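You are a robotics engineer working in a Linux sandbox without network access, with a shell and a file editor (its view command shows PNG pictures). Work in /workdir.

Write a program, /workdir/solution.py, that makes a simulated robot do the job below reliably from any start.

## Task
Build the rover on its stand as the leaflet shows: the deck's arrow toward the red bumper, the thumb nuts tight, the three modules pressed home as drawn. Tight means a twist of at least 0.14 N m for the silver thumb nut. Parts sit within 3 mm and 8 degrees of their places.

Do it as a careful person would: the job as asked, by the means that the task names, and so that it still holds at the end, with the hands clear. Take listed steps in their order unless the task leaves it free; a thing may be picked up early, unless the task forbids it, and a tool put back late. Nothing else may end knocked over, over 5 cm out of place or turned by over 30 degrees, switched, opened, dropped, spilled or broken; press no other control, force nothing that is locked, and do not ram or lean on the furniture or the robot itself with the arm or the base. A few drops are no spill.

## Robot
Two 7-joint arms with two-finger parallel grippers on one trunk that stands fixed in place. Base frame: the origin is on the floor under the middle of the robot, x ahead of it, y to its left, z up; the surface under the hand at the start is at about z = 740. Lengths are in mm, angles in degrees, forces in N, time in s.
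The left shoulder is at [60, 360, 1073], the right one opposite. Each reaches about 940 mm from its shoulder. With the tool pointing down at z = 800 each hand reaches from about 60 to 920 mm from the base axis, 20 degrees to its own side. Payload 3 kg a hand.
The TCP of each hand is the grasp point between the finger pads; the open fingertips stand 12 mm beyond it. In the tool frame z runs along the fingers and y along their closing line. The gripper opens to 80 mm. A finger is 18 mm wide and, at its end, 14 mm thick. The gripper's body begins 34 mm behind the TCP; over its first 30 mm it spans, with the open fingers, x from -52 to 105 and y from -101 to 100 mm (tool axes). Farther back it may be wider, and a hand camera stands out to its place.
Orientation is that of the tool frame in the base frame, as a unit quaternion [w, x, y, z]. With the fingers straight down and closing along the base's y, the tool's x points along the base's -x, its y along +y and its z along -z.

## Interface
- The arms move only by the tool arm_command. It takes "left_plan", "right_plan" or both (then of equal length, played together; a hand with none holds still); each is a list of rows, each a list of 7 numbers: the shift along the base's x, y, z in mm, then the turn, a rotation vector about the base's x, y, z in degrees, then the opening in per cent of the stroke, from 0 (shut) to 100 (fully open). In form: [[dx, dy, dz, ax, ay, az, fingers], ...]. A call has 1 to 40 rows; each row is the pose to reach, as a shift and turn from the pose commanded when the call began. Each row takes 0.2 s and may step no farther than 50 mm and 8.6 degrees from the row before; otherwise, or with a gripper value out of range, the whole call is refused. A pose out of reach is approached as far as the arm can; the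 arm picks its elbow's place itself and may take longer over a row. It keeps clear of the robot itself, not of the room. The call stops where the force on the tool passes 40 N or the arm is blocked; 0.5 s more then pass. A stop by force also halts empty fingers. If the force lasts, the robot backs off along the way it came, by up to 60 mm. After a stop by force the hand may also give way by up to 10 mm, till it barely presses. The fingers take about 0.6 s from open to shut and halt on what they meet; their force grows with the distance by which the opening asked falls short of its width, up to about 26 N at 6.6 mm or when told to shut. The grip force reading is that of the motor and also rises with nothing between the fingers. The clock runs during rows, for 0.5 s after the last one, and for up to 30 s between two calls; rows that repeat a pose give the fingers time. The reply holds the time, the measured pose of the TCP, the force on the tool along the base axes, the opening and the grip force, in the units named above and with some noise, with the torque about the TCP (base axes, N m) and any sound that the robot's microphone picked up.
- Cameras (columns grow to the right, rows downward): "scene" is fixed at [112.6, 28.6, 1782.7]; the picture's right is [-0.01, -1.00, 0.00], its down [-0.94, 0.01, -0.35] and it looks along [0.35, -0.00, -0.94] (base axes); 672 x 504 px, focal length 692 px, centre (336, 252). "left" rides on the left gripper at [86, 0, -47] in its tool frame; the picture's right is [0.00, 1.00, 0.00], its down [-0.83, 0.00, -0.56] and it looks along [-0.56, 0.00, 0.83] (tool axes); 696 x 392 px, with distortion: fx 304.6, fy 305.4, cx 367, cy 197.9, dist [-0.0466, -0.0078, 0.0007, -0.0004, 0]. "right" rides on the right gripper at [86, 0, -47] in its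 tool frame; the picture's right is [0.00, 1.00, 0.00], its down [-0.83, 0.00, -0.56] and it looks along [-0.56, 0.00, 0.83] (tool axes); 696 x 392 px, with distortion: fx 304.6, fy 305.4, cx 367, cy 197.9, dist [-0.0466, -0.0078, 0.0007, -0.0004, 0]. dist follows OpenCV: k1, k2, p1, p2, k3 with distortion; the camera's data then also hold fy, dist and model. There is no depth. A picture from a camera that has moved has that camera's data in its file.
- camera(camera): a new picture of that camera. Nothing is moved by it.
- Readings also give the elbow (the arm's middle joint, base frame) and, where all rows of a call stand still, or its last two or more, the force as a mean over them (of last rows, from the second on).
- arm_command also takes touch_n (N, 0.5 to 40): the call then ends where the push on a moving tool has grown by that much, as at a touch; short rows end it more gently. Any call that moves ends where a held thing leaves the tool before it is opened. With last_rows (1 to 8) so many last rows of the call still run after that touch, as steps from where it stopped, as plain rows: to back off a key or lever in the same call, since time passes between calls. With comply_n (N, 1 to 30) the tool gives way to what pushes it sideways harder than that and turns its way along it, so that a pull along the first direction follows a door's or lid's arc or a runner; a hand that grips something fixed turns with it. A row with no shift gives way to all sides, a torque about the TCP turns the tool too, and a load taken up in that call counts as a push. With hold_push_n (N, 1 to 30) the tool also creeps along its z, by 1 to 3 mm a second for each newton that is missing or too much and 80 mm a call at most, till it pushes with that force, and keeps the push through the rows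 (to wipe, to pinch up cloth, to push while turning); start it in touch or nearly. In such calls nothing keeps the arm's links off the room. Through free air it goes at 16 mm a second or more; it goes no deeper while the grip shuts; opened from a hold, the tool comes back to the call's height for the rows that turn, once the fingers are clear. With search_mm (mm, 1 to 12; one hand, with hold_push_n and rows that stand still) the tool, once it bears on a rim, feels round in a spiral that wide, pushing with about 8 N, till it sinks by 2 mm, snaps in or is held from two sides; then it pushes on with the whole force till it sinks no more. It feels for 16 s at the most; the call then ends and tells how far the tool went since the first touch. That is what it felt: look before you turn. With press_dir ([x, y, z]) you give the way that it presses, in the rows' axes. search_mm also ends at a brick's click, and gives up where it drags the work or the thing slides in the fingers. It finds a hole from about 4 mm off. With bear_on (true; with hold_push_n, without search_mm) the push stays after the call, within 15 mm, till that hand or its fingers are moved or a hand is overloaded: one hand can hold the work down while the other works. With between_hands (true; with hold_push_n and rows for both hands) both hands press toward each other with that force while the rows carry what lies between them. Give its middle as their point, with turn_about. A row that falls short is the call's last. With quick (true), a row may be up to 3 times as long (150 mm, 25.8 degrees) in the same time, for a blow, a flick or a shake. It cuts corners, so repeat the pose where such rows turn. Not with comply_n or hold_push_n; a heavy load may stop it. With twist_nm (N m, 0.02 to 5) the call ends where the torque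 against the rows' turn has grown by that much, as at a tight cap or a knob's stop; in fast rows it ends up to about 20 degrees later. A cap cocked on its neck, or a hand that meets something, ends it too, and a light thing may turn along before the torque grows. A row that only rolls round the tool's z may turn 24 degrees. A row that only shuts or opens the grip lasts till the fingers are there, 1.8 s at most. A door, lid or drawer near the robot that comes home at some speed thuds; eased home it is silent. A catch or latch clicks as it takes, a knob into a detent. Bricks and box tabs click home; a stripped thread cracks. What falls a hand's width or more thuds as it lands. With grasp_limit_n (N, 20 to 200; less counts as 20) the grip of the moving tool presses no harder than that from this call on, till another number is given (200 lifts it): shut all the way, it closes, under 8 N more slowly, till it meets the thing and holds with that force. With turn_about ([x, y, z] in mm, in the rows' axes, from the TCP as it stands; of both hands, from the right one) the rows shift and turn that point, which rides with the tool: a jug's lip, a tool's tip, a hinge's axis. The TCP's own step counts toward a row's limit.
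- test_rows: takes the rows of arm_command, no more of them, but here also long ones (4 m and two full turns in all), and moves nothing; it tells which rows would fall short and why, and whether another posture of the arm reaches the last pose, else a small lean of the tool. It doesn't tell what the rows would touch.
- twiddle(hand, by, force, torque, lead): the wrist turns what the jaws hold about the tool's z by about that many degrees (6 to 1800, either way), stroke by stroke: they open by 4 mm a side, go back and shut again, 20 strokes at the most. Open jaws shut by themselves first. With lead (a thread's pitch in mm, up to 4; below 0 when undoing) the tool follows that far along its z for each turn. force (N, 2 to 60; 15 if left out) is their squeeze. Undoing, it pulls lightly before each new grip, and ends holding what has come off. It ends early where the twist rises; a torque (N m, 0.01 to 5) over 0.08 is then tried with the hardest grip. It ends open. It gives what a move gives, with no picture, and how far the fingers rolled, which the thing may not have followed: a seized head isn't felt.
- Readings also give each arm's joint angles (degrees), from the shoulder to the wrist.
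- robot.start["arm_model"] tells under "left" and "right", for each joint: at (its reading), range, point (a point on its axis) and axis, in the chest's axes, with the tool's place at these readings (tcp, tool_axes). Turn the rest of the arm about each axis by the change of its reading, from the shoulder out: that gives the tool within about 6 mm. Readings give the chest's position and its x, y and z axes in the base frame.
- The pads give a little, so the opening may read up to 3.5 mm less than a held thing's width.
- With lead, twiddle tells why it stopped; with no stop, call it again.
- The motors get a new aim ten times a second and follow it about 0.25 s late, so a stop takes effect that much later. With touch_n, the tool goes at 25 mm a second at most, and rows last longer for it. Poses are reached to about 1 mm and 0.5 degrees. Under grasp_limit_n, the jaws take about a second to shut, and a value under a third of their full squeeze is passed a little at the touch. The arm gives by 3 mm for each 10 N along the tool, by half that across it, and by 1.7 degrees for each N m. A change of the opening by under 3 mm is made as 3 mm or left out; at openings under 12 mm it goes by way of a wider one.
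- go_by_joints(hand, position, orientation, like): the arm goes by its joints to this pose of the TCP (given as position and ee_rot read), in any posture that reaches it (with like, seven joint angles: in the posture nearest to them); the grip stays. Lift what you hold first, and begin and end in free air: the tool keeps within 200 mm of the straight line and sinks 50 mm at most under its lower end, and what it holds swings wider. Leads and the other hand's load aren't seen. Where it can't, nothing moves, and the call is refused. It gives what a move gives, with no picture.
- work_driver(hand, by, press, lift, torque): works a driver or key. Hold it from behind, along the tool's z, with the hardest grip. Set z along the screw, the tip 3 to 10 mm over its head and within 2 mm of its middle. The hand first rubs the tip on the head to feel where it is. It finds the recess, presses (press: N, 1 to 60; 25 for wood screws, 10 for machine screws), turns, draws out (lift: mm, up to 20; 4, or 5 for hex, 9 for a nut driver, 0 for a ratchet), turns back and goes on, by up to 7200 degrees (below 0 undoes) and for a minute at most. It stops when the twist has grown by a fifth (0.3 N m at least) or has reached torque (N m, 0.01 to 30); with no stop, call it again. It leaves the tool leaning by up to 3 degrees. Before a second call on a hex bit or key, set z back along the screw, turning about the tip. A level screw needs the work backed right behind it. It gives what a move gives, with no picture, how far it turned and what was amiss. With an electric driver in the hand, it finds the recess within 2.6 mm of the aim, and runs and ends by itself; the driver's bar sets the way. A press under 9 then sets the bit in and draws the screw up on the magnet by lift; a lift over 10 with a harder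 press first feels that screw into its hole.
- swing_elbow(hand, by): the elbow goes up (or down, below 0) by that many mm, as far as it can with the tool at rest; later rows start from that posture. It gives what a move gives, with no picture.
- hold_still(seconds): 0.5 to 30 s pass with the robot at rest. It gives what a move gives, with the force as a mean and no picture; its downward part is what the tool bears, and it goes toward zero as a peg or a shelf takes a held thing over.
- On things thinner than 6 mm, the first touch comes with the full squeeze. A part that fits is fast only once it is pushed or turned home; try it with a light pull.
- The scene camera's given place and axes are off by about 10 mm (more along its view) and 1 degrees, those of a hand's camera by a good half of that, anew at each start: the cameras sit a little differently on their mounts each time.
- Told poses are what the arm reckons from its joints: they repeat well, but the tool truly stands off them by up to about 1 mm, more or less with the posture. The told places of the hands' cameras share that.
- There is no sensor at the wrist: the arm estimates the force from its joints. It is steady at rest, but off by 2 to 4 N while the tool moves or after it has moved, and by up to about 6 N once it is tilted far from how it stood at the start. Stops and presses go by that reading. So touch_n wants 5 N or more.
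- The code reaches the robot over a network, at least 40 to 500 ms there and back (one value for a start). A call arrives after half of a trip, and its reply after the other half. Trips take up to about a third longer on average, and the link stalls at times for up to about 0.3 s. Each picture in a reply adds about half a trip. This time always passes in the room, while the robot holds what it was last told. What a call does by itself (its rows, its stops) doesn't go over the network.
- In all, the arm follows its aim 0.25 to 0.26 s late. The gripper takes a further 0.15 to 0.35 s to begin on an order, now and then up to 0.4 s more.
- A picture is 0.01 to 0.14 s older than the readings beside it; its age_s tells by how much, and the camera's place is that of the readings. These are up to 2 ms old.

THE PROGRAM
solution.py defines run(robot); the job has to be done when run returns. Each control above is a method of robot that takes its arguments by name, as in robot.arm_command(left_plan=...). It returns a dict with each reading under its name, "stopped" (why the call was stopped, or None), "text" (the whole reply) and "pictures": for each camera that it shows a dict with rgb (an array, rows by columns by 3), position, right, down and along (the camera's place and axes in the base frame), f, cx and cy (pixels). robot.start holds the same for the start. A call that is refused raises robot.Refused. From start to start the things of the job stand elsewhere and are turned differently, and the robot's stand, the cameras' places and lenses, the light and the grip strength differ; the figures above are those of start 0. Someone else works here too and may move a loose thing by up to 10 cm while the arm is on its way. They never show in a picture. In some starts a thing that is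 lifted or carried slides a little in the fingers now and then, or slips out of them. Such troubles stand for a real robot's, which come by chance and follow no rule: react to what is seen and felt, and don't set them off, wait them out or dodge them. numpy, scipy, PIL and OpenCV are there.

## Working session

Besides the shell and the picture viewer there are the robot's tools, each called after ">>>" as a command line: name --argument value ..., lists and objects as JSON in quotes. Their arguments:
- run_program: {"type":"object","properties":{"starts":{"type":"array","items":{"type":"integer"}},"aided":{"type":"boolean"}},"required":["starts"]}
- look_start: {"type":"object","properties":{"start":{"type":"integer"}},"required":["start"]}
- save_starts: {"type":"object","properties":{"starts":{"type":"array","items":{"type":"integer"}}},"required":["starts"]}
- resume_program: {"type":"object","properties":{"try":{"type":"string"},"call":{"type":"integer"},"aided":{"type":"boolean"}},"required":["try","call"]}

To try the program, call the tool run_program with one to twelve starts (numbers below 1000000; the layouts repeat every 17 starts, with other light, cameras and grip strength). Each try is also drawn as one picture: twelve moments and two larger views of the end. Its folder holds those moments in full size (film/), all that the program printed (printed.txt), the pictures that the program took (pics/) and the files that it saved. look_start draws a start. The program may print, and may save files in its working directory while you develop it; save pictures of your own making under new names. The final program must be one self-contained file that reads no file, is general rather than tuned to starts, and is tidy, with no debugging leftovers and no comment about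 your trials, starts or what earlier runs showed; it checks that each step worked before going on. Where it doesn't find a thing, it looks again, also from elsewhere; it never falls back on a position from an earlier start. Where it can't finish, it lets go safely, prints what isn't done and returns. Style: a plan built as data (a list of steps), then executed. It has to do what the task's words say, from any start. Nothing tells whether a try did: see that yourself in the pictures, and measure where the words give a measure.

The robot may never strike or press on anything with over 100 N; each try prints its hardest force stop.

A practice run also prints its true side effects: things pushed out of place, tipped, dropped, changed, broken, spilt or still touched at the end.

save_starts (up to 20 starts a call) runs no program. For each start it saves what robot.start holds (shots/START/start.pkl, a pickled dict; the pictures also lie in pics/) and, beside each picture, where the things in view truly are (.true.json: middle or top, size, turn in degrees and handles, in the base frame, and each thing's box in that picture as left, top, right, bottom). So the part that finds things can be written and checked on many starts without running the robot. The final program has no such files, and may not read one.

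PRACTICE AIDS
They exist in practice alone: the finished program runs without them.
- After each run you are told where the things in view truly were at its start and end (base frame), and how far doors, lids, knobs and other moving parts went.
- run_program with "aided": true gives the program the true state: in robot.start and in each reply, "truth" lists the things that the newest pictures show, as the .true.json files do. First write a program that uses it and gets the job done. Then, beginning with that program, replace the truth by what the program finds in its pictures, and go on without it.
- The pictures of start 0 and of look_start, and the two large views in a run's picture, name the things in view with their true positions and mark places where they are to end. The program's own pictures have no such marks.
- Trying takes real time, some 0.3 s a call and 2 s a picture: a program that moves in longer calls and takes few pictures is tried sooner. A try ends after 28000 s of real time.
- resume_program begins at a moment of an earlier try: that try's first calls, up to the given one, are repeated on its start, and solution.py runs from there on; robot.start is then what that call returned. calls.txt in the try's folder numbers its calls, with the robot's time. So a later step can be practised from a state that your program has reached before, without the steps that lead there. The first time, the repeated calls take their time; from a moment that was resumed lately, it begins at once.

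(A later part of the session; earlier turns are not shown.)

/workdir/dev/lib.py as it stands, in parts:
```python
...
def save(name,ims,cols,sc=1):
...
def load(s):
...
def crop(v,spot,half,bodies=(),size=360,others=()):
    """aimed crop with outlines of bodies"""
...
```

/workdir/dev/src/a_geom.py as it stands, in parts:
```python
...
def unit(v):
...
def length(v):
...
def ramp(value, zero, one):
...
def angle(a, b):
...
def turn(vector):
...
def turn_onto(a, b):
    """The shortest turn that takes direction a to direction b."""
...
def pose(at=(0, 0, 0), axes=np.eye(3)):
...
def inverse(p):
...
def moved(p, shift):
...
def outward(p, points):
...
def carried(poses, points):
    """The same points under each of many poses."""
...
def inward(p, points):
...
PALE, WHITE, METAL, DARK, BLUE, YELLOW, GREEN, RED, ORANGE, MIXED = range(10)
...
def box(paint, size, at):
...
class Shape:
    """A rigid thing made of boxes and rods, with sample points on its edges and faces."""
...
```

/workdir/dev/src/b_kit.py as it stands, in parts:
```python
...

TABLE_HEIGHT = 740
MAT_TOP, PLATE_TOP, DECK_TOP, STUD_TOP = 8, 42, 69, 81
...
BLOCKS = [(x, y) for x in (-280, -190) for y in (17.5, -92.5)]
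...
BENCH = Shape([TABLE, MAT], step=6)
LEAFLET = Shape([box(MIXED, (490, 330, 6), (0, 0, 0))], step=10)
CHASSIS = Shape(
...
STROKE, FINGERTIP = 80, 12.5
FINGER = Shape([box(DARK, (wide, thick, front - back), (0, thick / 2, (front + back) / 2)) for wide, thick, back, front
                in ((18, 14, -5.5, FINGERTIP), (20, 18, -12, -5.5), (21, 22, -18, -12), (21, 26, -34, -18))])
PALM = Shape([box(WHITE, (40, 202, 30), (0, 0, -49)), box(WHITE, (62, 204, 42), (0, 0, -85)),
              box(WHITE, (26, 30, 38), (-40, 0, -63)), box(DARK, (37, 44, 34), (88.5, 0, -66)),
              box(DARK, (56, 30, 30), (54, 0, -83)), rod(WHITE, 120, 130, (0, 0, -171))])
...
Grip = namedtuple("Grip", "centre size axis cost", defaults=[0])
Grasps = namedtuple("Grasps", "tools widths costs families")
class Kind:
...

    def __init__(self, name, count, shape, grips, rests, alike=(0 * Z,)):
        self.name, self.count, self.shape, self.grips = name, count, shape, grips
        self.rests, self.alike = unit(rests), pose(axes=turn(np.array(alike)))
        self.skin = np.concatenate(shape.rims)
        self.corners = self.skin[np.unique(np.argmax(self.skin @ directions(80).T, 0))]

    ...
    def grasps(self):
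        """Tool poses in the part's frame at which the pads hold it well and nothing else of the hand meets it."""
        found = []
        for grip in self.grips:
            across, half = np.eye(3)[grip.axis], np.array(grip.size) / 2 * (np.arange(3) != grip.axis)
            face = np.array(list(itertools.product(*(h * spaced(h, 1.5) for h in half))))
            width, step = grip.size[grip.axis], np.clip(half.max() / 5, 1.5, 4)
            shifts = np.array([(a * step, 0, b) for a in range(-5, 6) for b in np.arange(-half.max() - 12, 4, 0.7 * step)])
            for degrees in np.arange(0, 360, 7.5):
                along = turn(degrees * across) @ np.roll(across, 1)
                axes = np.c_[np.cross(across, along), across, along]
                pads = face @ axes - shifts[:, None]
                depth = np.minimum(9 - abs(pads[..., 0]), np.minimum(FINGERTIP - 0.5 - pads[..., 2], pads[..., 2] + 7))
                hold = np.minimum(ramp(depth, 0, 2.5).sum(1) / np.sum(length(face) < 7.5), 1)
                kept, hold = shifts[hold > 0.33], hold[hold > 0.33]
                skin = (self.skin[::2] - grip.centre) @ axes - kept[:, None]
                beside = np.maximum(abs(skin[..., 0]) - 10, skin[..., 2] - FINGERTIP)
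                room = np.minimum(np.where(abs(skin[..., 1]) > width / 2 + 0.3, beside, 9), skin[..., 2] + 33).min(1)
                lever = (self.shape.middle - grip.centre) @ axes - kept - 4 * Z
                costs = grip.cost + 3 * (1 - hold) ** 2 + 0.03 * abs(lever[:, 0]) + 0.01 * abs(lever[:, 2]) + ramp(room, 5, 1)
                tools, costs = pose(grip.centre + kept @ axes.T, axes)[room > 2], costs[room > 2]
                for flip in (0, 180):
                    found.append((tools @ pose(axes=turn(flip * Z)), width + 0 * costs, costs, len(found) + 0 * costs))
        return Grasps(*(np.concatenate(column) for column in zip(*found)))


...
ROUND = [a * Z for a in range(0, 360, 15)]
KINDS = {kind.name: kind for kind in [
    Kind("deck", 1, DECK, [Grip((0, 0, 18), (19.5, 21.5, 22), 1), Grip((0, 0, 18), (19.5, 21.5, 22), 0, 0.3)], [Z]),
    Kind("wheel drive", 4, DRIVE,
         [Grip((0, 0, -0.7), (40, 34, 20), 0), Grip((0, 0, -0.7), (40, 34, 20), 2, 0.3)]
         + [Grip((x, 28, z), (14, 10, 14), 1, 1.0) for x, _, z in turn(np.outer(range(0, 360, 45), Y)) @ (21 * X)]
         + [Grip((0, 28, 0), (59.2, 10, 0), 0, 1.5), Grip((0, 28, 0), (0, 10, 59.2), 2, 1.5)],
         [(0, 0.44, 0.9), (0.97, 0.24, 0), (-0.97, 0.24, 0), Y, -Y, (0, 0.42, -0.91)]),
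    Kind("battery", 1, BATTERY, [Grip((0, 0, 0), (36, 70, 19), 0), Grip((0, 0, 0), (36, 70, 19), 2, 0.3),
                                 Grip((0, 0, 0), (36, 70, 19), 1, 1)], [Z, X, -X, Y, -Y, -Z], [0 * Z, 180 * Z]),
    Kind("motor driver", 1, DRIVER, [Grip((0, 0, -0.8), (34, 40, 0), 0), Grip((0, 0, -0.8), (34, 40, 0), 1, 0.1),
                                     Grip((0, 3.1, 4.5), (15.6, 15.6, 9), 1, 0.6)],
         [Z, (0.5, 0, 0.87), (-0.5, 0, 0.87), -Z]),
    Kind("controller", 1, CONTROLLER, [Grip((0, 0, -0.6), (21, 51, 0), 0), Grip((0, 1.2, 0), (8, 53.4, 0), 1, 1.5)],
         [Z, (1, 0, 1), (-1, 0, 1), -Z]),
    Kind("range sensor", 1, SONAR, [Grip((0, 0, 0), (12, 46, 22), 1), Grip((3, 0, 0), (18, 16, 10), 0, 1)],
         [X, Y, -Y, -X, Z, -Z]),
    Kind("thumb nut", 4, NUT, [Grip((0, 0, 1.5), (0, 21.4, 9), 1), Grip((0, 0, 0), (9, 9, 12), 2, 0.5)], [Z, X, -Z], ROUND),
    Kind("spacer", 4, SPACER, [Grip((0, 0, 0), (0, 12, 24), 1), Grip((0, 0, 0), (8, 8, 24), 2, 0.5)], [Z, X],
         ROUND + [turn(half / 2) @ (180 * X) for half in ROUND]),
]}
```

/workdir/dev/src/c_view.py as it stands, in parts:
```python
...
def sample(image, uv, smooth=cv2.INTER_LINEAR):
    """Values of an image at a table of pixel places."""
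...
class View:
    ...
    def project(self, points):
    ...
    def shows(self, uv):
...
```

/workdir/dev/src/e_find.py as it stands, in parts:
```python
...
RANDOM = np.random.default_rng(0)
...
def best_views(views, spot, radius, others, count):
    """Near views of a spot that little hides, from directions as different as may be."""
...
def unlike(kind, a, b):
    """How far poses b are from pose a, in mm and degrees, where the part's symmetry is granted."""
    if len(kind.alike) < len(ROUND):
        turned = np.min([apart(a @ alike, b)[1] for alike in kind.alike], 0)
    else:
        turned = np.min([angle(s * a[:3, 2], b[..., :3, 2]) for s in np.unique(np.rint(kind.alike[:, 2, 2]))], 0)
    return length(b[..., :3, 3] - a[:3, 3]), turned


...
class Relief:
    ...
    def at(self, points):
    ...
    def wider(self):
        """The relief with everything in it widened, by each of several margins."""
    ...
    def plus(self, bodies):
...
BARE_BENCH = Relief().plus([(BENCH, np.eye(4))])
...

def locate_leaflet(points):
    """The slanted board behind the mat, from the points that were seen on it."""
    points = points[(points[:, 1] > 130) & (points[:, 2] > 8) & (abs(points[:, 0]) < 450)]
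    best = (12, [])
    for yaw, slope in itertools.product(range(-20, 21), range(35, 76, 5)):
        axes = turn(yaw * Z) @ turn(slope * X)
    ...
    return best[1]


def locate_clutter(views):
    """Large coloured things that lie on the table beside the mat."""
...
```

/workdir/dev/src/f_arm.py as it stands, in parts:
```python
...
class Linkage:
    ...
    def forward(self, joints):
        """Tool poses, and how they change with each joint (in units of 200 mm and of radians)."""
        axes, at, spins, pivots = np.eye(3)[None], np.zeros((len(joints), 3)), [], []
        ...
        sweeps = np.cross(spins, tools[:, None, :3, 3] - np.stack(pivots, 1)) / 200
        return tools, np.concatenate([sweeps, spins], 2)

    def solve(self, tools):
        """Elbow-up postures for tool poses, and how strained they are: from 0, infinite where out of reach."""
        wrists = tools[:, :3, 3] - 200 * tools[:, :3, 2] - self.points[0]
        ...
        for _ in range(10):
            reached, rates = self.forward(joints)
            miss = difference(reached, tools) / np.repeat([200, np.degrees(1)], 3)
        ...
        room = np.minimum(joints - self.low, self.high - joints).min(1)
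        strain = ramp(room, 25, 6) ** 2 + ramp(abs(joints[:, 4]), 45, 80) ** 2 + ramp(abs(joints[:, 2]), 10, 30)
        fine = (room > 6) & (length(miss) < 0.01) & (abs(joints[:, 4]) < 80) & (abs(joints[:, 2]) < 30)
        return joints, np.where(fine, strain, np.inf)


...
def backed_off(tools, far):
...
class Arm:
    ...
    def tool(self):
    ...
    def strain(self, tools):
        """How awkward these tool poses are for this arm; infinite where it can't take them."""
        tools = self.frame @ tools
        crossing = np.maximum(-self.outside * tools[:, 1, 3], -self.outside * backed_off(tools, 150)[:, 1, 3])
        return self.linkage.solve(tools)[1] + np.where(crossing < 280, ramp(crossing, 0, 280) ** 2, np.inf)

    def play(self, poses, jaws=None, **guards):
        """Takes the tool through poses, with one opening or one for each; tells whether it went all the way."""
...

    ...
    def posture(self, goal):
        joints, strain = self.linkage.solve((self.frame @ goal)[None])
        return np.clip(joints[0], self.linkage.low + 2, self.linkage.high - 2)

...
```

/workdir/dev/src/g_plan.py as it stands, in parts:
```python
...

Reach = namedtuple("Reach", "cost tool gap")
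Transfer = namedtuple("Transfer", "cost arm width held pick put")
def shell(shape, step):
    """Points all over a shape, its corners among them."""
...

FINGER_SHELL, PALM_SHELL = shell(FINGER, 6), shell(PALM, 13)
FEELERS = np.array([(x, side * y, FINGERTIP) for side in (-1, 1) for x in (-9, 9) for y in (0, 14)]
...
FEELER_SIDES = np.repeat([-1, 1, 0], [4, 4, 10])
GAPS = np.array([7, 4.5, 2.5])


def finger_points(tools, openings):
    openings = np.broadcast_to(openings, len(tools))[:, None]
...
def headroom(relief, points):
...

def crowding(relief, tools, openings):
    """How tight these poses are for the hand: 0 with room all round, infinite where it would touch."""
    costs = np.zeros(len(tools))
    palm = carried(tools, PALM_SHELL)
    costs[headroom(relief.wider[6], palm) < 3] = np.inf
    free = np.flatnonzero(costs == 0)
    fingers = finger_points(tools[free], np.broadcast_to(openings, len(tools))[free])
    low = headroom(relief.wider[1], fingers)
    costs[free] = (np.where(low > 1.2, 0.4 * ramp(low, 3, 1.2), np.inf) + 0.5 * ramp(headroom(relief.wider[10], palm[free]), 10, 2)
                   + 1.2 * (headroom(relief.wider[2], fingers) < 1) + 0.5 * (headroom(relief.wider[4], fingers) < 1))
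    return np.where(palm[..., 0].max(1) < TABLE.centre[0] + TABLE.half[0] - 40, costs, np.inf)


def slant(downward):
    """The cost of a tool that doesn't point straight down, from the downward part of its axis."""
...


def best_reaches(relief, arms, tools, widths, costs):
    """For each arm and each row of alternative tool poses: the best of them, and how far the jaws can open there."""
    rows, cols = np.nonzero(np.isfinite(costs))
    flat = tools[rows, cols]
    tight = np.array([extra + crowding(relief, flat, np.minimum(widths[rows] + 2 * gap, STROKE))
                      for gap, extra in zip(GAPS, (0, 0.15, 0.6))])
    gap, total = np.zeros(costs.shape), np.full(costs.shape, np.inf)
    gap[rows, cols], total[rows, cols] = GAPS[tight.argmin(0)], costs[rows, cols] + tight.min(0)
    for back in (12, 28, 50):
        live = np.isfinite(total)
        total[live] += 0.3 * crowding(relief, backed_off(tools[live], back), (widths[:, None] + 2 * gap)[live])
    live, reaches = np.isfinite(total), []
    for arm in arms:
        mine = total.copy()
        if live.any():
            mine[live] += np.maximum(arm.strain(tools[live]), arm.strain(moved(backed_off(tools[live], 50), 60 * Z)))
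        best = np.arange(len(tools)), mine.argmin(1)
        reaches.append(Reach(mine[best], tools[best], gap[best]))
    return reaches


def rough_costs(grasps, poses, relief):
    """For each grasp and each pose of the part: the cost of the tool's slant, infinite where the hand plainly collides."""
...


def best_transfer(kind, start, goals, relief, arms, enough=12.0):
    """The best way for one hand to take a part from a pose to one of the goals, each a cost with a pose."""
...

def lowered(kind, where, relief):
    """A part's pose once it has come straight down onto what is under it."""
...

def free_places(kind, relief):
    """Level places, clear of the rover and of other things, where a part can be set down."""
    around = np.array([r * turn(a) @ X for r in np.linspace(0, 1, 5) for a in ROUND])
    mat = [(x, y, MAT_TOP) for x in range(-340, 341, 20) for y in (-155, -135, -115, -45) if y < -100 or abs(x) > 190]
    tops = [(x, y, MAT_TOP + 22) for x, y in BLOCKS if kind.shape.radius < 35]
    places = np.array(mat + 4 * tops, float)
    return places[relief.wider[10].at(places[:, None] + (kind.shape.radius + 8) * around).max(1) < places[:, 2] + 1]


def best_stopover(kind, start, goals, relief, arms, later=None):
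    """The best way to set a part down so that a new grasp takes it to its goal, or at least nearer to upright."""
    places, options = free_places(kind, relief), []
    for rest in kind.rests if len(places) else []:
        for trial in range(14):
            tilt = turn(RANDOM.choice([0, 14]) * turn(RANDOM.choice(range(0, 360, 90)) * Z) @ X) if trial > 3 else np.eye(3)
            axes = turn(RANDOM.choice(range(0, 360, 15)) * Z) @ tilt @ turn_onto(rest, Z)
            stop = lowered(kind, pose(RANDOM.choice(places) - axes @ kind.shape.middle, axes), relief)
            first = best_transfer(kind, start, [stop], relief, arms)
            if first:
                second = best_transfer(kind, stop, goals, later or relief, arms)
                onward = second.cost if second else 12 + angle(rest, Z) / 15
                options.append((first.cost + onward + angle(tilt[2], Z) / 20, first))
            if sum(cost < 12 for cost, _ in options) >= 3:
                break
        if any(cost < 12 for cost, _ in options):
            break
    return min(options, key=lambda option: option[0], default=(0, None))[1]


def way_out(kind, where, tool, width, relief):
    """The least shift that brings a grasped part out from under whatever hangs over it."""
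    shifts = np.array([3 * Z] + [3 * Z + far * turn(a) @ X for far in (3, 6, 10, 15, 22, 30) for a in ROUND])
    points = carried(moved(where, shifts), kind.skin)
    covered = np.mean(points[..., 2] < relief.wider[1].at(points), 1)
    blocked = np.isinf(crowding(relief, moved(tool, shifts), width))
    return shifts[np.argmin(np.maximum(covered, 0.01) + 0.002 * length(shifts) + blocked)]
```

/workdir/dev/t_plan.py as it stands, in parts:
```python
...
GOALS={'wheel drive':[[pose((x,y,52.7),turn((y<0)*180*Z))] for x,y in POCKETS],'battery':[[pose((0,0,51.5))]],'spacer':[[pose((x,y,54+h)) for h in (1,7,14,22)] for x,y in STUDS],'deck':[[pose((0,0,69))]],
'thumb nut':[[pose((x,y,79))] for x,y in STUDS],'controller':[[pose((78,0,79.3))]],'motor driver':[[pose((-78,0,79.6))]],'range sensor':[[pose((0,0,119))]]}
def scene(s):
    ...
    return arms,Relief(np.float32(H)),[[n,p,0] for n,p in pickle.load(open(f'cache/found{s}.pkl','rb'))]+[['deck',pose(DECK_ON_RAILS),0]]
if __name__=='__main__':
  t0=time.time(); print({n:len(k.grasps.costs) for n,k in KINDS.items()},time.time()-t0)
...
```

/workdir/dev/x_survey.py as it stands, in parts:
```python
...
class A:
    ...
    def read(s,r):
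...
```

```bash
cd /workdir/dev && python - <<'E'
p='src/f_arm.py'; s=open(p).read()
s=s.replace('"""Tool poses, and how they change with each joint (in units of 200 mm and of radians)."""','"""Tool poses, wrist places, and how the tools move with each joint (in units of 200 mm and of radians)."""')
s=s.replace("return tools, np.concatenate([sweeps, spins], 2)","return tools, pivots[5], np.concatenate([sweeps, spins], 2)")
s=s.replace("reached, rates = self.forward(joints)","reached, wrists, rates = self.forward(joints)")
s=s.replace('"""Elbow-up postures for tool poses, and how strained they are: from 0, infinite where out of reach."""','"""Elbow-up postures for tool poses, their wrist places, and their strain: from 0, infinite out of reach."""')
s=s.replace("ramp(abs(joints[:, 4]), 45, 80) ** 2","ramp(abs(joints[:, 4]), 45, 130)").replace("(abs(joints[:, 4]) < 80)","(abs(joints[:, 4]) < 130)")
s=s.replace("return joints, np.where(fine, strain, np.inf)","return joints, wrists, np.where(fine, strain, np.inf)")
old=s[s.index("        tools = self.frame @ tools\n"):s.index("    def play")]
s=s.replace(old,'''        _, wrists, strain = self.linkage.solve(self.frame @ tools)
        crossing = np.maximum(-self.outside * (self.frame @ tools)[:, 1, 3], -self.outside * wrists[:, 1])
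        along, _, high = inward(self.frame, wrists).T
        fine = (crossing < 280) & (high > 165) & (along < WALL - 95)
        return np.where(fine, strain + ramp(crossing, 0, 280) ** 2 + ramp(high, 215, 165), np.inf)

''')
s=s.replace('''        joints, strain = self.linkage.solve((self.frame @ goal)[None])
        return np.clip(joints[0], ''','''        joints = self.linkage.solve((self.frame @ goal)[None])[0]
        return np.clip(joints[0], ''')
open(p,'w').write(s)
p='src/b_kit.py'; s=open(p).read()
s=s.replace("TABLE_HEIGHT = 740","TABLE_HEIGHT, WALL = 740, 660")
s=s.replace("[X, Y, -Y, -X, Z, -Z]","[X, Z, Y, -Y, -X, -Z]")
open(p,'w').write(s)

p='src/g_plan.py'; s=open(p).read()
old=s[s.index("def crowding"):s.index("def slant")]
s=s.replace(old,'''def crowding(relief, tools, openings):
    """How tight these poses are for the hand: 0 with room all round, infinite where it would touch."""
    costs, palm = np.full(len(tools), np.inf), carried(tools, PALM_SHELL)
    free = (headroom(relief.wider[4], palm) > 2) & (palm[..., 0].max(1) < WALL - 30)
    palm, fingers = palm[free], finger_points(tools[free], np.broadcast_to(openings, len(tools))[free])
    low = headroom(relief.wider[1], fingers)
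    costs[free] = (np.where(low > 1.2, 0.4 * ramp(low, 3, 1.2), np.inf)
                   + 1.2 * (headroom(relief.wider[2], fingers) < 1) + 0.5 * (headroom(relief.wider[4], fingers) < 1)
                   + 1.0 * (headroom(relief.wider[6], palm) < 3) + 0.5 * ramp(headroom(relief.wider[10], palm), 10, 2))
    return costs


''')
s=s.replace("shell(FINGER, 6), shell(PALM, 13)","shell(FINGER, 6), shell(PALM, 11)")
old=s[s.index("def best_transfer"):s.index("def lowered")]
s=s.replace(old,'''def search_transfer(kind, start, goals, relief, arms, askew, enough):
    """The best transfer that costs less than enough, with the jaws coming at the part askew by that turn."""
    def skewed(grasps):
        slope = np.radians(length(askew))
        return grasps._replace(tools=grasps.tools @ pose(axes=turn(askew)),
                               widths=grasps.widths / np.cos(slope) + 18 * np.tan(slope))

    starts = start @ kind.alike
    ends = np.concatenate([goal @ kind.alike[:len(ROUND)] for _, goal in goals])
    picks = rough_costs(skewed(kind.grasps), starts, relief)
    picks += 3 * (kind.grasps.tools[:, :3, 1] @ starts[:, 2, :3].T) ** 2 * kind.round
    live = np.isfinite(picks.min(1)) & (skewed(kind.grasps).widths < STROKE - 5)
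    grasps, picks = Grasps(*(column[live] for column in kind.grasps)), picks[live]
    puts = 1.3 * rough_costs(grasps, ends, relief) + np.repeat([cost for cost, _ in goals], len(ends) // len(goals))
    bounds, best = grasps.costs + picks.min(1) + puts.min(1), None
    order = np.lexsort((bounds, grasps.families))
    ranks = np.arange(len(order)) - np.searchsorted(grasps.families[order], grasps.families[order])
    order = order[np.isin(ranks, (0, 1, 3, 7, 15, 31))]
    order, batch = order[np.argsort(bounds[order])], max(12, 400 // len(ends))
    for number in range(8):
        chosen, order = order[:batch * 2 ** number:2 ** number], order[batch * 2 ** number:]
        chosen = chosen[bounds[chosen] + skew_cost(askew) < enough - 0.15]
        if not len(chosen):
            break
        some = Grasps(*(column[chosen] for column in grasps))
        taking = best_reaches(relief, arms, starts @ skewed(some).tools[:, None], skewed(some).widths, picks[chosen])
        hopeless = np.where(np.isfinite(np.min([reach.cost for reach in taking], 0)), 0, np.inf)
        leaving = best_reaches(relief, arms, ends @ some.tools[:, None], some.widths, puts[chosen] + hopeless[:, None])
        for arm, pick, put in zip(arms, taking, leaving):
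            costs = some.costs + pick.cost + put.cost + skew_cost(askew) + 0.15 * arms.index(arm)
            k = costs.argmin()
            if costs[k] < enough:
                enough = costs[k]
                best = Transfer(costs[k], arm, some.widths[k], inverse(some.tools[k]),
                                *(Reach(*(column[k] for column in reach)) for reach in (pick, put)))
    return best


def skew_cost(askew):
    return abs(askew) @ (0.16, 0, 0.1)


def best_transfer(kind, start, goals, relief, arms, enough=HOPELESS, skews=SKEWS):
    """The best way for one hand to take a part from a pose to one of the goals, each a cost with a pose."""
    best = None
    for askew in skews:
        if skew_cost(askew) + 1 < enough:
            best = search_transfer(kind, start, goals, relief, arms, askew, enough) or best
            enough = best.cost if best else enough
    return best


''')
s=s.replace("GAPS = np.array([7, 4.5, 2.5])\n","GAPS = np.array([7, 4.5, 2.5])\nSKEWS = [0 * Z, 13 * Z, -13 * Z, 12 * X, -12 * X, 25 * Z, -25 * Z]\nHOPELESS = 10.0\n")
s=s.replace('"cost tool gap"','"cost tool opening"')
old=s[s.index("def best_reaches"):s.index("def rough_costs")]
s=s.replace(old,'''def best_reaches(relief, arms, tools, widths, costs):
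    """For each arm and each row of alternative tool poses: the best of them, and how far the jaws can open there."""
    live = np.isfinite(costs)
    choices = np.minimum(widths[np.nonzero(live)[0]] + 2 * GAPS[:, None], STROKE)
    tight = np.array([extra + crowding(relief, tools[live], choice) for choice, extra in zip(choices, (0, 0.15, 0.6))])
    openings, total = np.zeros(costs.shape), costs.copy()
    openings[live], total[live] = tight.argmin(0).choose(choices), costs[live] + tight.min(0)
    for back in (12, 28, 50):
        live = np.isfinite(total)
        total[live] += 0.3 * crowding(relief, backed_off(tools[live], back), openings[live])
    live, reaches = np.isfinite(total), []
    for arm in arms:
        mine = total.copy()
        if live.any():
            mine[live] += np.maximum(arm.strain(tools[live]), arm.strain(moved(backed_off(tools[live], 50), 60 * Z)))
        best = np.arange(len(tools)), mine.argmin(1)
        reaches.append(Reach(mine[best], tools[best], openings[best]))
    return reaches


''')
old=s[s.index("def free_places"):s.index("def way_out")]
s=s.replace(old,'''def free_places(kind, relief):
    """Level places on the mat or the blocks where a part can be set down: those with the most room round them."""
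    around = np.array([r * turn(a) @ X for r in np.linspace(0, 1, 6) for a in ROUND])
    mat = [(x, y, MAT_TOP) for x in range(-340, 341, 10) for y in range(-175, 0, 10) if y < -125 or abs(x) > 210]
    places = np.array(mat + [(x, y, MAT_TOP + 22) for x, y in BLOCKS if kind.shape.radius < 32], float)
    level = relief.at(places[:, None] + 12 * around).min(1) > places[:, 2] - 1
    level &= BARE_BENCH.at(places[:, None] + (kind.shape.radius + 4) * around).min(1) > MAT_TOP - 1
    for room in (45, 30, 20, 10, 0):
        free = level & (relief.wider[6].at(places[:, None] + (kind.shape.radius + room) * around).max(1) < places[:, 2] + 1)
        if free.sum() > 25:
            break
    return places[free]


def best_stopover(kind, start, goals, relief, arms, later):
    """The best way to set a part down so that a new grasp takes it to its goal, or at least nearer to upright.

    later is the relief as it will be when the part is taken up again.
    """
    places, options = free_places(kind, later), []
    nearness = np.exp(-length(places - start[:3, 3]) / 120)
    for rest in kind.steady_rests if len(places) else []:
        stops = []
        for yaw in RANDOM.uniform(0, 360) + 137.5 * np.arange(14):
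            axes = turn(yaw * Z) @ turn_onto(rest, Z)
            stop = lowered(kind, pose(RANDOM.choice(places, p=nearness / nearness.sum()) - axes @ kind.shape.middle, axes), relief)
            onward = best_transfer(kind, stop, goals, later, arms, 7, SKEWS[:1])
            stops.append((1.5 * onward.cost if onward else 12 + angle(rest, Z) / 20, stop))
            if sum(cost < 12 for cost, _ in stops) > 5:
                break
        first = best_transfer(kind, start, stops, relief, arms, HOPELESS + min(cost for cost, _ in stops))
        options += [first] if first else []
        if first and first.cost < 12:
            break
    return min(options, key=lambda option: option.cost, default=None)


''')
open(p,'w').write(s)
p='src/b_kit.py'; s=open(p).read()
s=s.replace('''    def __init__(self, name, count, shape, grips, rests, alike=(0 * Z,)):
        self.name, self.count, self.shape, self.grips = name, count, shape, grips
        self.rests, self.alike = unit(rests), pose(axes=turn(np.array(alike)))
''','''    def __init__(self, name, count, shape, grips, steady_rests, other_rests=(), alike=(0 * Z,)):
        self.name, self.count, self.shape, self.grips = name, count, shape, grips
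        self.steady_rests, self.rests = unit(steady_rests), unit([steady_rests[0], *other_rests, *steady_rests[1:]])
        self.alike, self.round = pose(axes=turn(np.array(alike))), len(alike) > 2
''')
s=s.replace("[(0, 0.44, 0.9), (0.97, 0.24, 0), (-0.97, 0.24, 0), Y, -Y, (0, 0.42, -0.91)])","[(0, 0.44, 0.9), Y, -Y, (0.97, 0.24, 0), (-0.97, 0.24, 0), (0, 0.42, -0.91)])")
s=s.replace("[Z, X, -X, Y, -Y, -Z], [0 * Z, 180 * Z])","[Z, X, -X, -Z, Y, -Y], [], [0 * Z, 180 * Z])")
s=s.replace("[Z, (0.5, 0, 0.87), (-0.5, 0, 0.87), -Z]","[Z, (0.5, 0, 0.87), (-0.5, 0, 0.87), -Z]")
s=s.replace("[X, Z, Y, -Y, -X, -Z]","[X, Y, -Y, -X, -Z], [Z]")
s=s.replace("[Z, X, -Z], ROUND","[Z, X, -Z], [], ROUND").replace("0.5)], [Z, X],\n","0.5)], [Z, X], [],\n")
open(p,'w').write(s)
p='src/e_find.py'; s=open(p).read()
s=s.replace("if len(kind.alike) < len(ROUND):","if not kind.round:")
open(p,'w').write(s)
p='t_plan.py'; s=open(p).read()
s=s[:s.index("if __name__")]+'''def tell(tr): return f"{tr.arm.side[0]}{tr.cost:.1f} w{tr.width:.0f} {angle(tr.pick.tool[:3,2],-Z):.0f}/{angle(tr.put.tool[:3,2],-Z):.0f}" if tr else 'NONE'
if __name__=='__main__':
  for s in eval(sys.argv[1]):
    arms,R0,th=scene(s); out=[]; t0=time.time()
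    rel=lambda t,more=[]: R0.plus([(KINDS[u[0]].shape,u[1]) for u in th if u is not t]+more)
    built=[]
    for n,gs in GOALS.items():
        for t in [t for t in th if t[0]==n and built and abs(t[1][0,3])<230 and -125<t[1][1,3] and n!='deck']:
            g=[(.25*k,p) for k,p in enumerate(gs[0])]; later=rel(t,built); tr=best_transfer(KINDS[n],t[1],g,later,arms)
            if not tr or tr.cost>2.5:
                now=best_transfer(KINDS[n],t[1],g,rel(t),arms)
                if tr and now and now.cost>tr.cost-1: continue
                st=best_stopover(KINDS[n],t[1],g,rel(t),arms,later); out.append(f"PRE {n[:3]}({t[1][0,3]:.0f},{t[1][1,3]:.0f}) {tell(st)}")
                if st: t[1]=st.put.tool@st.held
        built+=[(KINDS[n].shape,g[0]) for g in gs]
    for n,gs in GOALS.items():
        for g in gs:
            c=sorted([t for t in th if t[0]==n and not t[2]],key=lambda t:length(t[1][:2,3])); g=[(.25*k,p) for k,p in enumerate(g)]
            if not c: continue
            t=c[0]; R=rel(t); txt=f"{n[:3]}({t[1][0,3]:.0f},{t[1][1,3]:.0f},t{angle(t[1][:3,2],Z):.0f}) "
            for k in range(3):
                tr=best_transfer(KINDS[n],t[1],g,R,arms)
                if tr and tr.cost<3+2*k: break
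                tt=time.time(); st=best_stopover(KINDS[n],t[1],g,R,arms,R)
                if not st or (tr and st.cost/2+1>tr.cost): break
                t[1]=st.put.tool@st.held; txt+=f"[{tell(st)} t{angle(t[1][:3,2],Z):.0f} {time.time()-tt:.0f}s] "
            if not tr or tr.cost>3 or k: out.append(txt+tell(tr))
            t[1]=g[0][1]; t[2]=1
    print(s,f'{time.time()-t0:.0f}s','; '.join(out),flush=True)
'''
open(p,'w').write(s)
E
python t_plan.py "range(0,17,2)" > /tmp/a.txt 2>&1 & python t_plan.py "range(1,17,2)" > /tmp/b.txt 2>&1; wait; cat /tmp/a.txt /tmp/b.txt
```

```text
0 34s PRE thu(38,-58) l3.6 w21 11/7; PRE con(111,-75) r2.6 w53 4/7; thu(-177,-206,t89) [l6.6 w21 30/60 t0 8s] l0.4 w21 0/0; ran(272,114,t92) NONE
2 20s thu(-106,-207,t90) [r5.7 w21 30/60 t0 7s] l0.3 w21 0/0; mot(401,-47,t0) [r3.8 w40 8/7 t0 2s] r0.3 w34 0/0; ran(422,-131,t93) [r10.3 w46 20/23 t90 1s] r4.4 w46 45/45
4 53s PRE bat(-46,-99) l1.4 w36 1/0; PRE spa(110,98) l11.3 w12 2/0; whe(-257,-176,t26) [l5.6 w59 19/19 t26 4s] l1.6 w10 26/0; spa(240,-165,t90) [l6.0 w12 30/60 t0 7s] l0.4 w12 8/8; thu(101,-206,t90) l3.7 w21 53/38; ran(430,-54,t92) [r7.2 w46 2/0 t90 1s] r4.4 w46 45/45
6 24s PRE thu(-3,93) l3.0 w21 5/15; con(60,97,t47) [r4.5 w53 24/22 t0 2s] r0.3 w21 0/0; ran(405,-115,t97) [r7.5 w46 15/7 t90 1s] r4.2 w46 45/45
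8 13s whe(-171,-29,t89) l9.0 w10 39/52; ran(407,-13,t96) [r8.3 w46 1/8 t90 1s] r4.3 w46 45/45
10 19s whe(-181,126,t89) NONE; thu(2,-207,t88) [r5.1 w21 52/38 t0 8s] l0.3 w21 0/0
12 83s PRE spa(63,119) r1.5 w12 1/0; PRE spa(31,99) l11.8 w12 4/0; PRE con(156,-72) r0.9 w21 1/0; spa(304,97,t90) [r12.0 w12 2/0 t90 13s] [l5.9 w12 30/60 t0 6s] l0.0 w12 0/0; spa(-290,-175,t90) [l5.0 w12 30/60 t0 8s] l0.2 w12 0/0; thu(-195,-205,t91) [l6.5 w21 69/23 t0 9s] l0.4 w21 0/0; ran(349,-120,t89) [r7.5 w46 4/0 t90 1s] r4.2 w46 45/45
14 21s PRE thu(24,-59) l3.3 w21 9/7; PRE thu(8,81) l1.8 w21 9/7; PRE ran(207,104) l10.3 w46 7/8; whe(-317,-44,t26) l3.2 w59 4/22; ran(252,-151,t90) r4.7 w46 38/52
16 26s PRE thu(15,-63) l1.4 w21 8/7; thu(351,-201,t53) [r5.6 w21 12/60 t0 7s] l0.3 w21 0/0; con(217,91,t2) [r3.0 w53 2/0 t0 1s] r0.3 w21 0/0; ran(302,-67,t102) [r6.8 w46 12/0 t90 1s] r4.2 w46 45/45
1 16s whe(-367,-162,t26) l3.6 w10 34/23; ran(408,-132,t100) r5.3 w46 48/52
3 67s PRE spa(53,97) r10.2 w12 5/0; PRE thu(34,-104) l1.0 w21 2/0; PRE thu(27,-65) l1.3 w21 8/7; PRE mot(117,82) r1.8 w34 8/7; whe(-168,-35,t89) [l10.2 w20 6/6 t90 8s] [l8.8 w10 54/45 t26 3s] l1.9 w40 26/0; spa(100,-165,t90) [l5.6 w12 30/60 t0 6s] l0.0 w12 0/0; thu(342,-208,t90) [r10.3 w21 25/68 t0 6s] r0.4 w21 0/0; ran(301,104,t117) [r7.6 w46 12/15 t90 1s] r4.1 w46 45/45
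5 27s PRE con(121,121) r1.8 w21 16/15; whe(-199,119,t37) [l3.4 w40 14/4 t26 3s] l1.8 w40 34/7; thu(-219,-207,t89) [l6.2 w21 67/23 t0 9s] l0.4 w21 0/0; ran(415,-105,t93) [r6.6 w46 3/0 t90 1s] r4.1 w46 45/45
7 26s PRE spa(90,70) l0.1 w12 0/0; PRE thu(25,57) l2.1 w21 8/7; whe(-165,105,t37) l3.3 w59 22/15; con(281,-61,t45) [r3.9 w53 30/15 t0 2s] r0.3 w21 0/0; ran(430,-88,t93) [r7.6 w46 3/0 t90 1s] r4.1 w46 45/45
9 37s PRE spa(78,-69) l0.1 w12 0/0; PRE thu(16,62) l1.4 w21 15/15; thu(344,-202,t53) [r5.2 w21 11/60 t0 7s] l0.3 w21 0/0; ran(368,-96,t91) [r6.9 w46 1/0 t90 1s] r4.2 w46 45/45
11 12s PRE ran(219,-58) r8.1 w46 1/0; ran(58,-148,t90) r4.6 w46 45/45
13 21s PRE thu(-7,-64) r1.4 w21 8/7; ran(237,-68,t89) [r7.2 w46 1/0 t90 1s] r4.2 w46 45/45
15 14s PRE thu(4,91) l2.1 w21 27/23; ran(404,-89,t102) [r8.0 w46 19/7 t90 1s] r4.3 w46 45/45
```

```bash
cd /workdir/dev && cat > t_see.py <<'E'
from lib import *
ims=[]
for s,name,xy in eval(sys.argv[1]):
    vs,K,pts=load(s); f=pickle.load(open(f'cache/found{s}.pkl','rb')); L=locate_leaflet(pts)
    n,P=min([t for t in f if t[0]==name],key=lambda t:length(t[1][:2,3]-xy)); print(s,P[:3,3],P[:3,1],P[:3,2],'foot',outward(L[0][1],[(-210,-160,0),(210,-160,0)]).tolist())
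    for v in best_views(vs,P[:3,3],40,[],3): ims.append(crop(v,P[:3,3],110,[(KINDS[n].shape,P)]+L,size=380))
save('a',ims,3)
E
python t_see.py "[(0,'range sensor',(0,0)),(10,'wheel drive',(-181,126))]"
```

```text
0 [272.19 113.63   6.74] [-0.03 -1.    0.  ] [ 1.   -0.03 -0.03] foot [[-210.27975930049743, 198.38398313146246, -2.842170943040401e-14], [205.63282957096206, 139.93128072823498, -2.842170943040401e-14]]
10 [-180.52  126.03   22.89] [0.86 0.45 0.24] [-0.47  0.88  0.01] foot [[-259.34529812609725, 164.6999821315221, 0.0], [159.63160298302898, 193.99770110405473, 0.0]]
```

View /workdir/v/a.jpg

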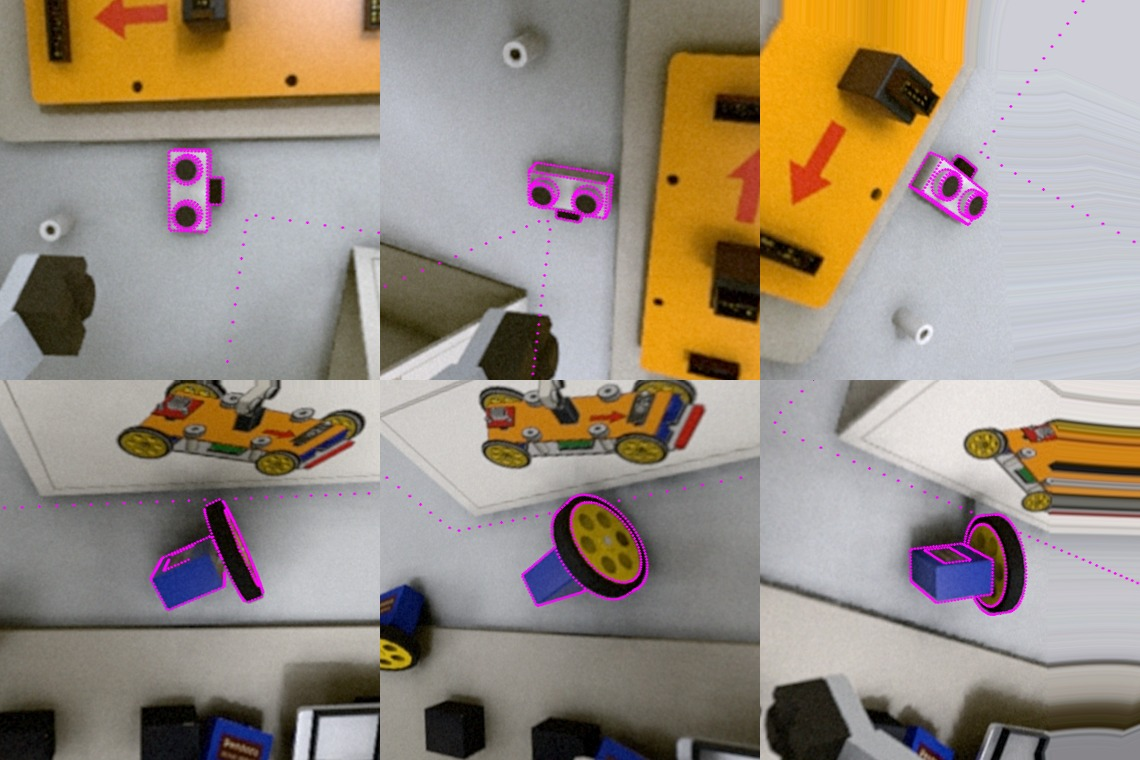

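```bash
cd /workdir/dev && cat > t_leaf.py <<'E'
from lib import *
ims=[]
for s in (0,3,5,10,12,15):
    vs,K,pts=load(s); P=locate_leaflet(pts)[0][1]
    g=outward(P,np.dstack(np.meshgrid(np.arange(-300,300),np.arange(150,-180,-2.),0)))
    tot,cnt=0,1e-3
    for v in vs:
        uv=v.project(g); w=v.shows(uv)*(inward(P,v.eye)[2]>40); tot=tot+w[...,None]*sample(v.balanced,uv); cnt=cnt+w
    ims.append(tot/cnt[...,None])
    prof=(tot/cnt[...,None])[110:152].mean((0,2)); d=prof[3:]-prof[:-3]
    print(s,np.argmax(d[:150])-298,d[:150].max().round(),np.argmin(d[450:])+152,d[450:].min().round())
save('a',ims,2)
E
python t_leaf.py
```

```text
0 -237 31.0 185 -67.0
3 -212 43.0 207 -78.0
5 -218 49.0 202 -54.0
10 -217 50.0 204 -57.0
12 -218 32.0 202 -64.0
15 -220 59.0 201 -73.0
```

View /workdir/v/a.jpg

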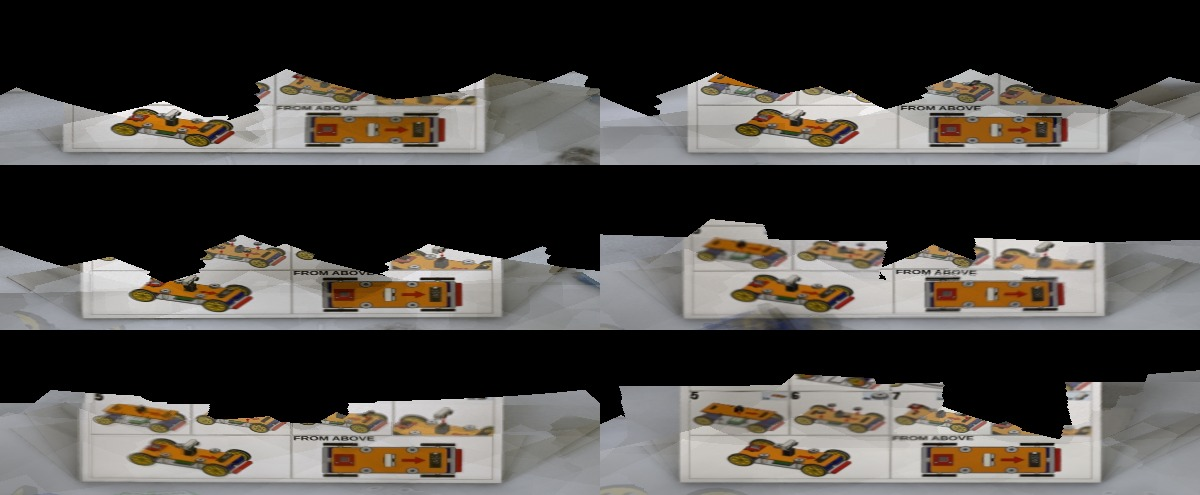

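```bash
cd /workdir/dev && python - <<'E'
p='src/e_find.py'; s=open(p).read()
old=s[s.index("def locate_leaflet"):s.index("def locate_clutter")]
s=s.replace(old,'''def locate_leaflet(views, points):
    """The slanted board behind the mat: its plane from the points that were seen on it, its ends from their brightness."""
    points = points[(points[:, 1] > 130) & (points[:, 2] > 8) & (abs(points[:, 0]) < 450)]
    most, board = 12, None
    for yaw, slope in itertools.product(range(-20, 21), range(35, 76, 5)):
        axes = turn(yaw * Z) @ turn(slope * X)
        local = points @ axes
        level = np.median(local[:, 2]) if len(points) else 0
        flat = local[abs(local[:, 2] - level) < 2.5]
        if len(flat) > most:
            middle = np.percentile(flat[:, 0], (2, 98)).mean(), 160 - level / np.tan(np.radians(slope)), level
            most, board = len(flat), pose(axes @ middle, axes)
    if board is None:
        return []
    strip = outward(board, np.dstack(np.meshgrid(np.arange(-300, 300), np.arange(-150, -70, 2), 0)))
    total, count = 0, 1e-3
    for view in views:
        uv = view.project(strip)
        total, count = total + view.shows(uv) * sample(view.balanced, uv).mean(2), count + view.shows(uv)
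    rise = np.gradient(ndimage.gaussian_filter1d((total / count).mean(0), 1.5))
    return [(LEAFLET, board @ pose((np.argmax(rise[:-LEAFLET_WIDTH] - rise[LEAFLET_WIDTH:]) + LEAFLET_WIDTH / 2 - 300) * X))]


''')
open(p,'w').write(s)
p='src/b_kit.py'; s=open(p).read()
s=s.replace("LEAFLET = Shape([box(MIXED, (490, 330, 6)","LEAFLET = Shape([box(MIXED, (LEAFLET_WIDTH + 10, 330, 6)").replace("TABLE_HEIGHT, WALL = 740, 660","TABLE_HEIGHT, WALL, LEAFLET_WIDTH = 740, 660, 420")
s=s.replace('''[Grip((0, 0, 0), (12, 46, 22), 1), Grip((3, 0, 0), (18, 16, 10), 0, 1)],
         [X,''','''[Grip((0, 0, 0), (12, 46, 22), 1), Grip((3, 0, 0), (18, 16, 10), 0, 1),
                                    Grip((0, 0, -4), (5.5, 14.6, 30), 2, 1)], [X,''')
s=s.replace("for flip in (0, 180):","for flip in (0,) if self.round else (0, 180):")
open(p,'w').write(s)
p='src/g_plan.py'; s=open(p).read()
s=s.replace("for y in range(-175, 0, 10) if y < -125 or abs(x) > 210]","for y in range(-175, 40, 10) if y < -125 or abs(x) > 210]")
s=s.replace("(kind.shape.radius + 4) * around).min(1)","0.8 * (kind.shape.radius + 8) * around).min(1)").replace("for room in (45, 30, 20, 10, 0):","for room in (45, 30, 20, 10, 0, -6):").replace("free.sum() > 25","free.sum() > 15")
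open(p,'w').write(s)
E
sed -i 's/locate_leaflet(pts)/locate_leaflet(vs,pts)/' t_plan.py t_see.py; rm cache/scene*; python t_plan.py "[0,3]" > /tmp/a.txt 2>&1 & python t_plan.py "[10,8,1]" > /tmp/b.txt 2>&1; wait; cat /tmp/a.txt /tmp/b.txt
python - <<'E'
from lib import *
ims=[]
for n in ('deck_pre','deck_hov','deck_done','nut_pre'):
    d=pickle.load(open(f'../runs/006_start0/{n}.pkl','rb')); ims.append(d['pic']['rgb'])
f=sorted(glob.glob('../runs/006_start0/film/*'))
print(f[-3:]); ims+= [cv2.resize(cv2.imread(x)[...,::-1],(696,392)) for x in f[-2:]]
save('a',ims,2,.7)
E
```

```text
0 26s PRE thu(38,-58) l2.3 w21 11/7; PRE con(111,-75) r2.2 w53 4/8; thu(-177,-206,t89) [l6.6 w21 67/23 t0 7s] l0.5 w21 0/0; ran(272,114,t92) [r7.8 w30 2/0 t90 1s] r4.2 w46 45/45
3 43s PRE spa(53,97) r10.0 w12 5/0; PRE thu(34,-104) l1.6 w21 7/8; PRE thu(27,-65) l1.3 w21 8/7; PRE mot(117,82) r1.4 w34 1/0; whe(-168,-35,t89) NONE; spa(110,-165,t90) [l5.1 w12 60/30 t0 5s] l0.0 w12 0/0; thu(342,-208,t90) [r5.3 w21 8/8 t90 7s] r3.2 w21 45/45; ran(301,104,t117) [r7.5 w46 12/15 t90 1s] r4.1 w46 45/45
10 29s whe(-181,126,t89) [l19.2 w10 14/14 t90 9s] [l10.9 w10 26/70 t26 3s] l1.4 w40 34/7; thu(2,-207,t88) [r4.6 w21 52/38 t0 6s] l0.3 w21 0/0
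8 14s whe(-171,-29,t89) [l9.7 w10 43/51 t26 3s] l1.3 w40 26/0; ran(407,-13,t96) [r8.4 w46 1/8 t90 1s] r4.3 w46 45/45
1 12s whe(-367,-162,t26) l3.6 w10 34/23; ran(408,-132,t100) r5.3 w46 48/52
['../runs/006_start0/film/09_258s.png', '../runs/006_start0/film/10_329s.png', '../runs/006_start0/film/11_435s.png']
```

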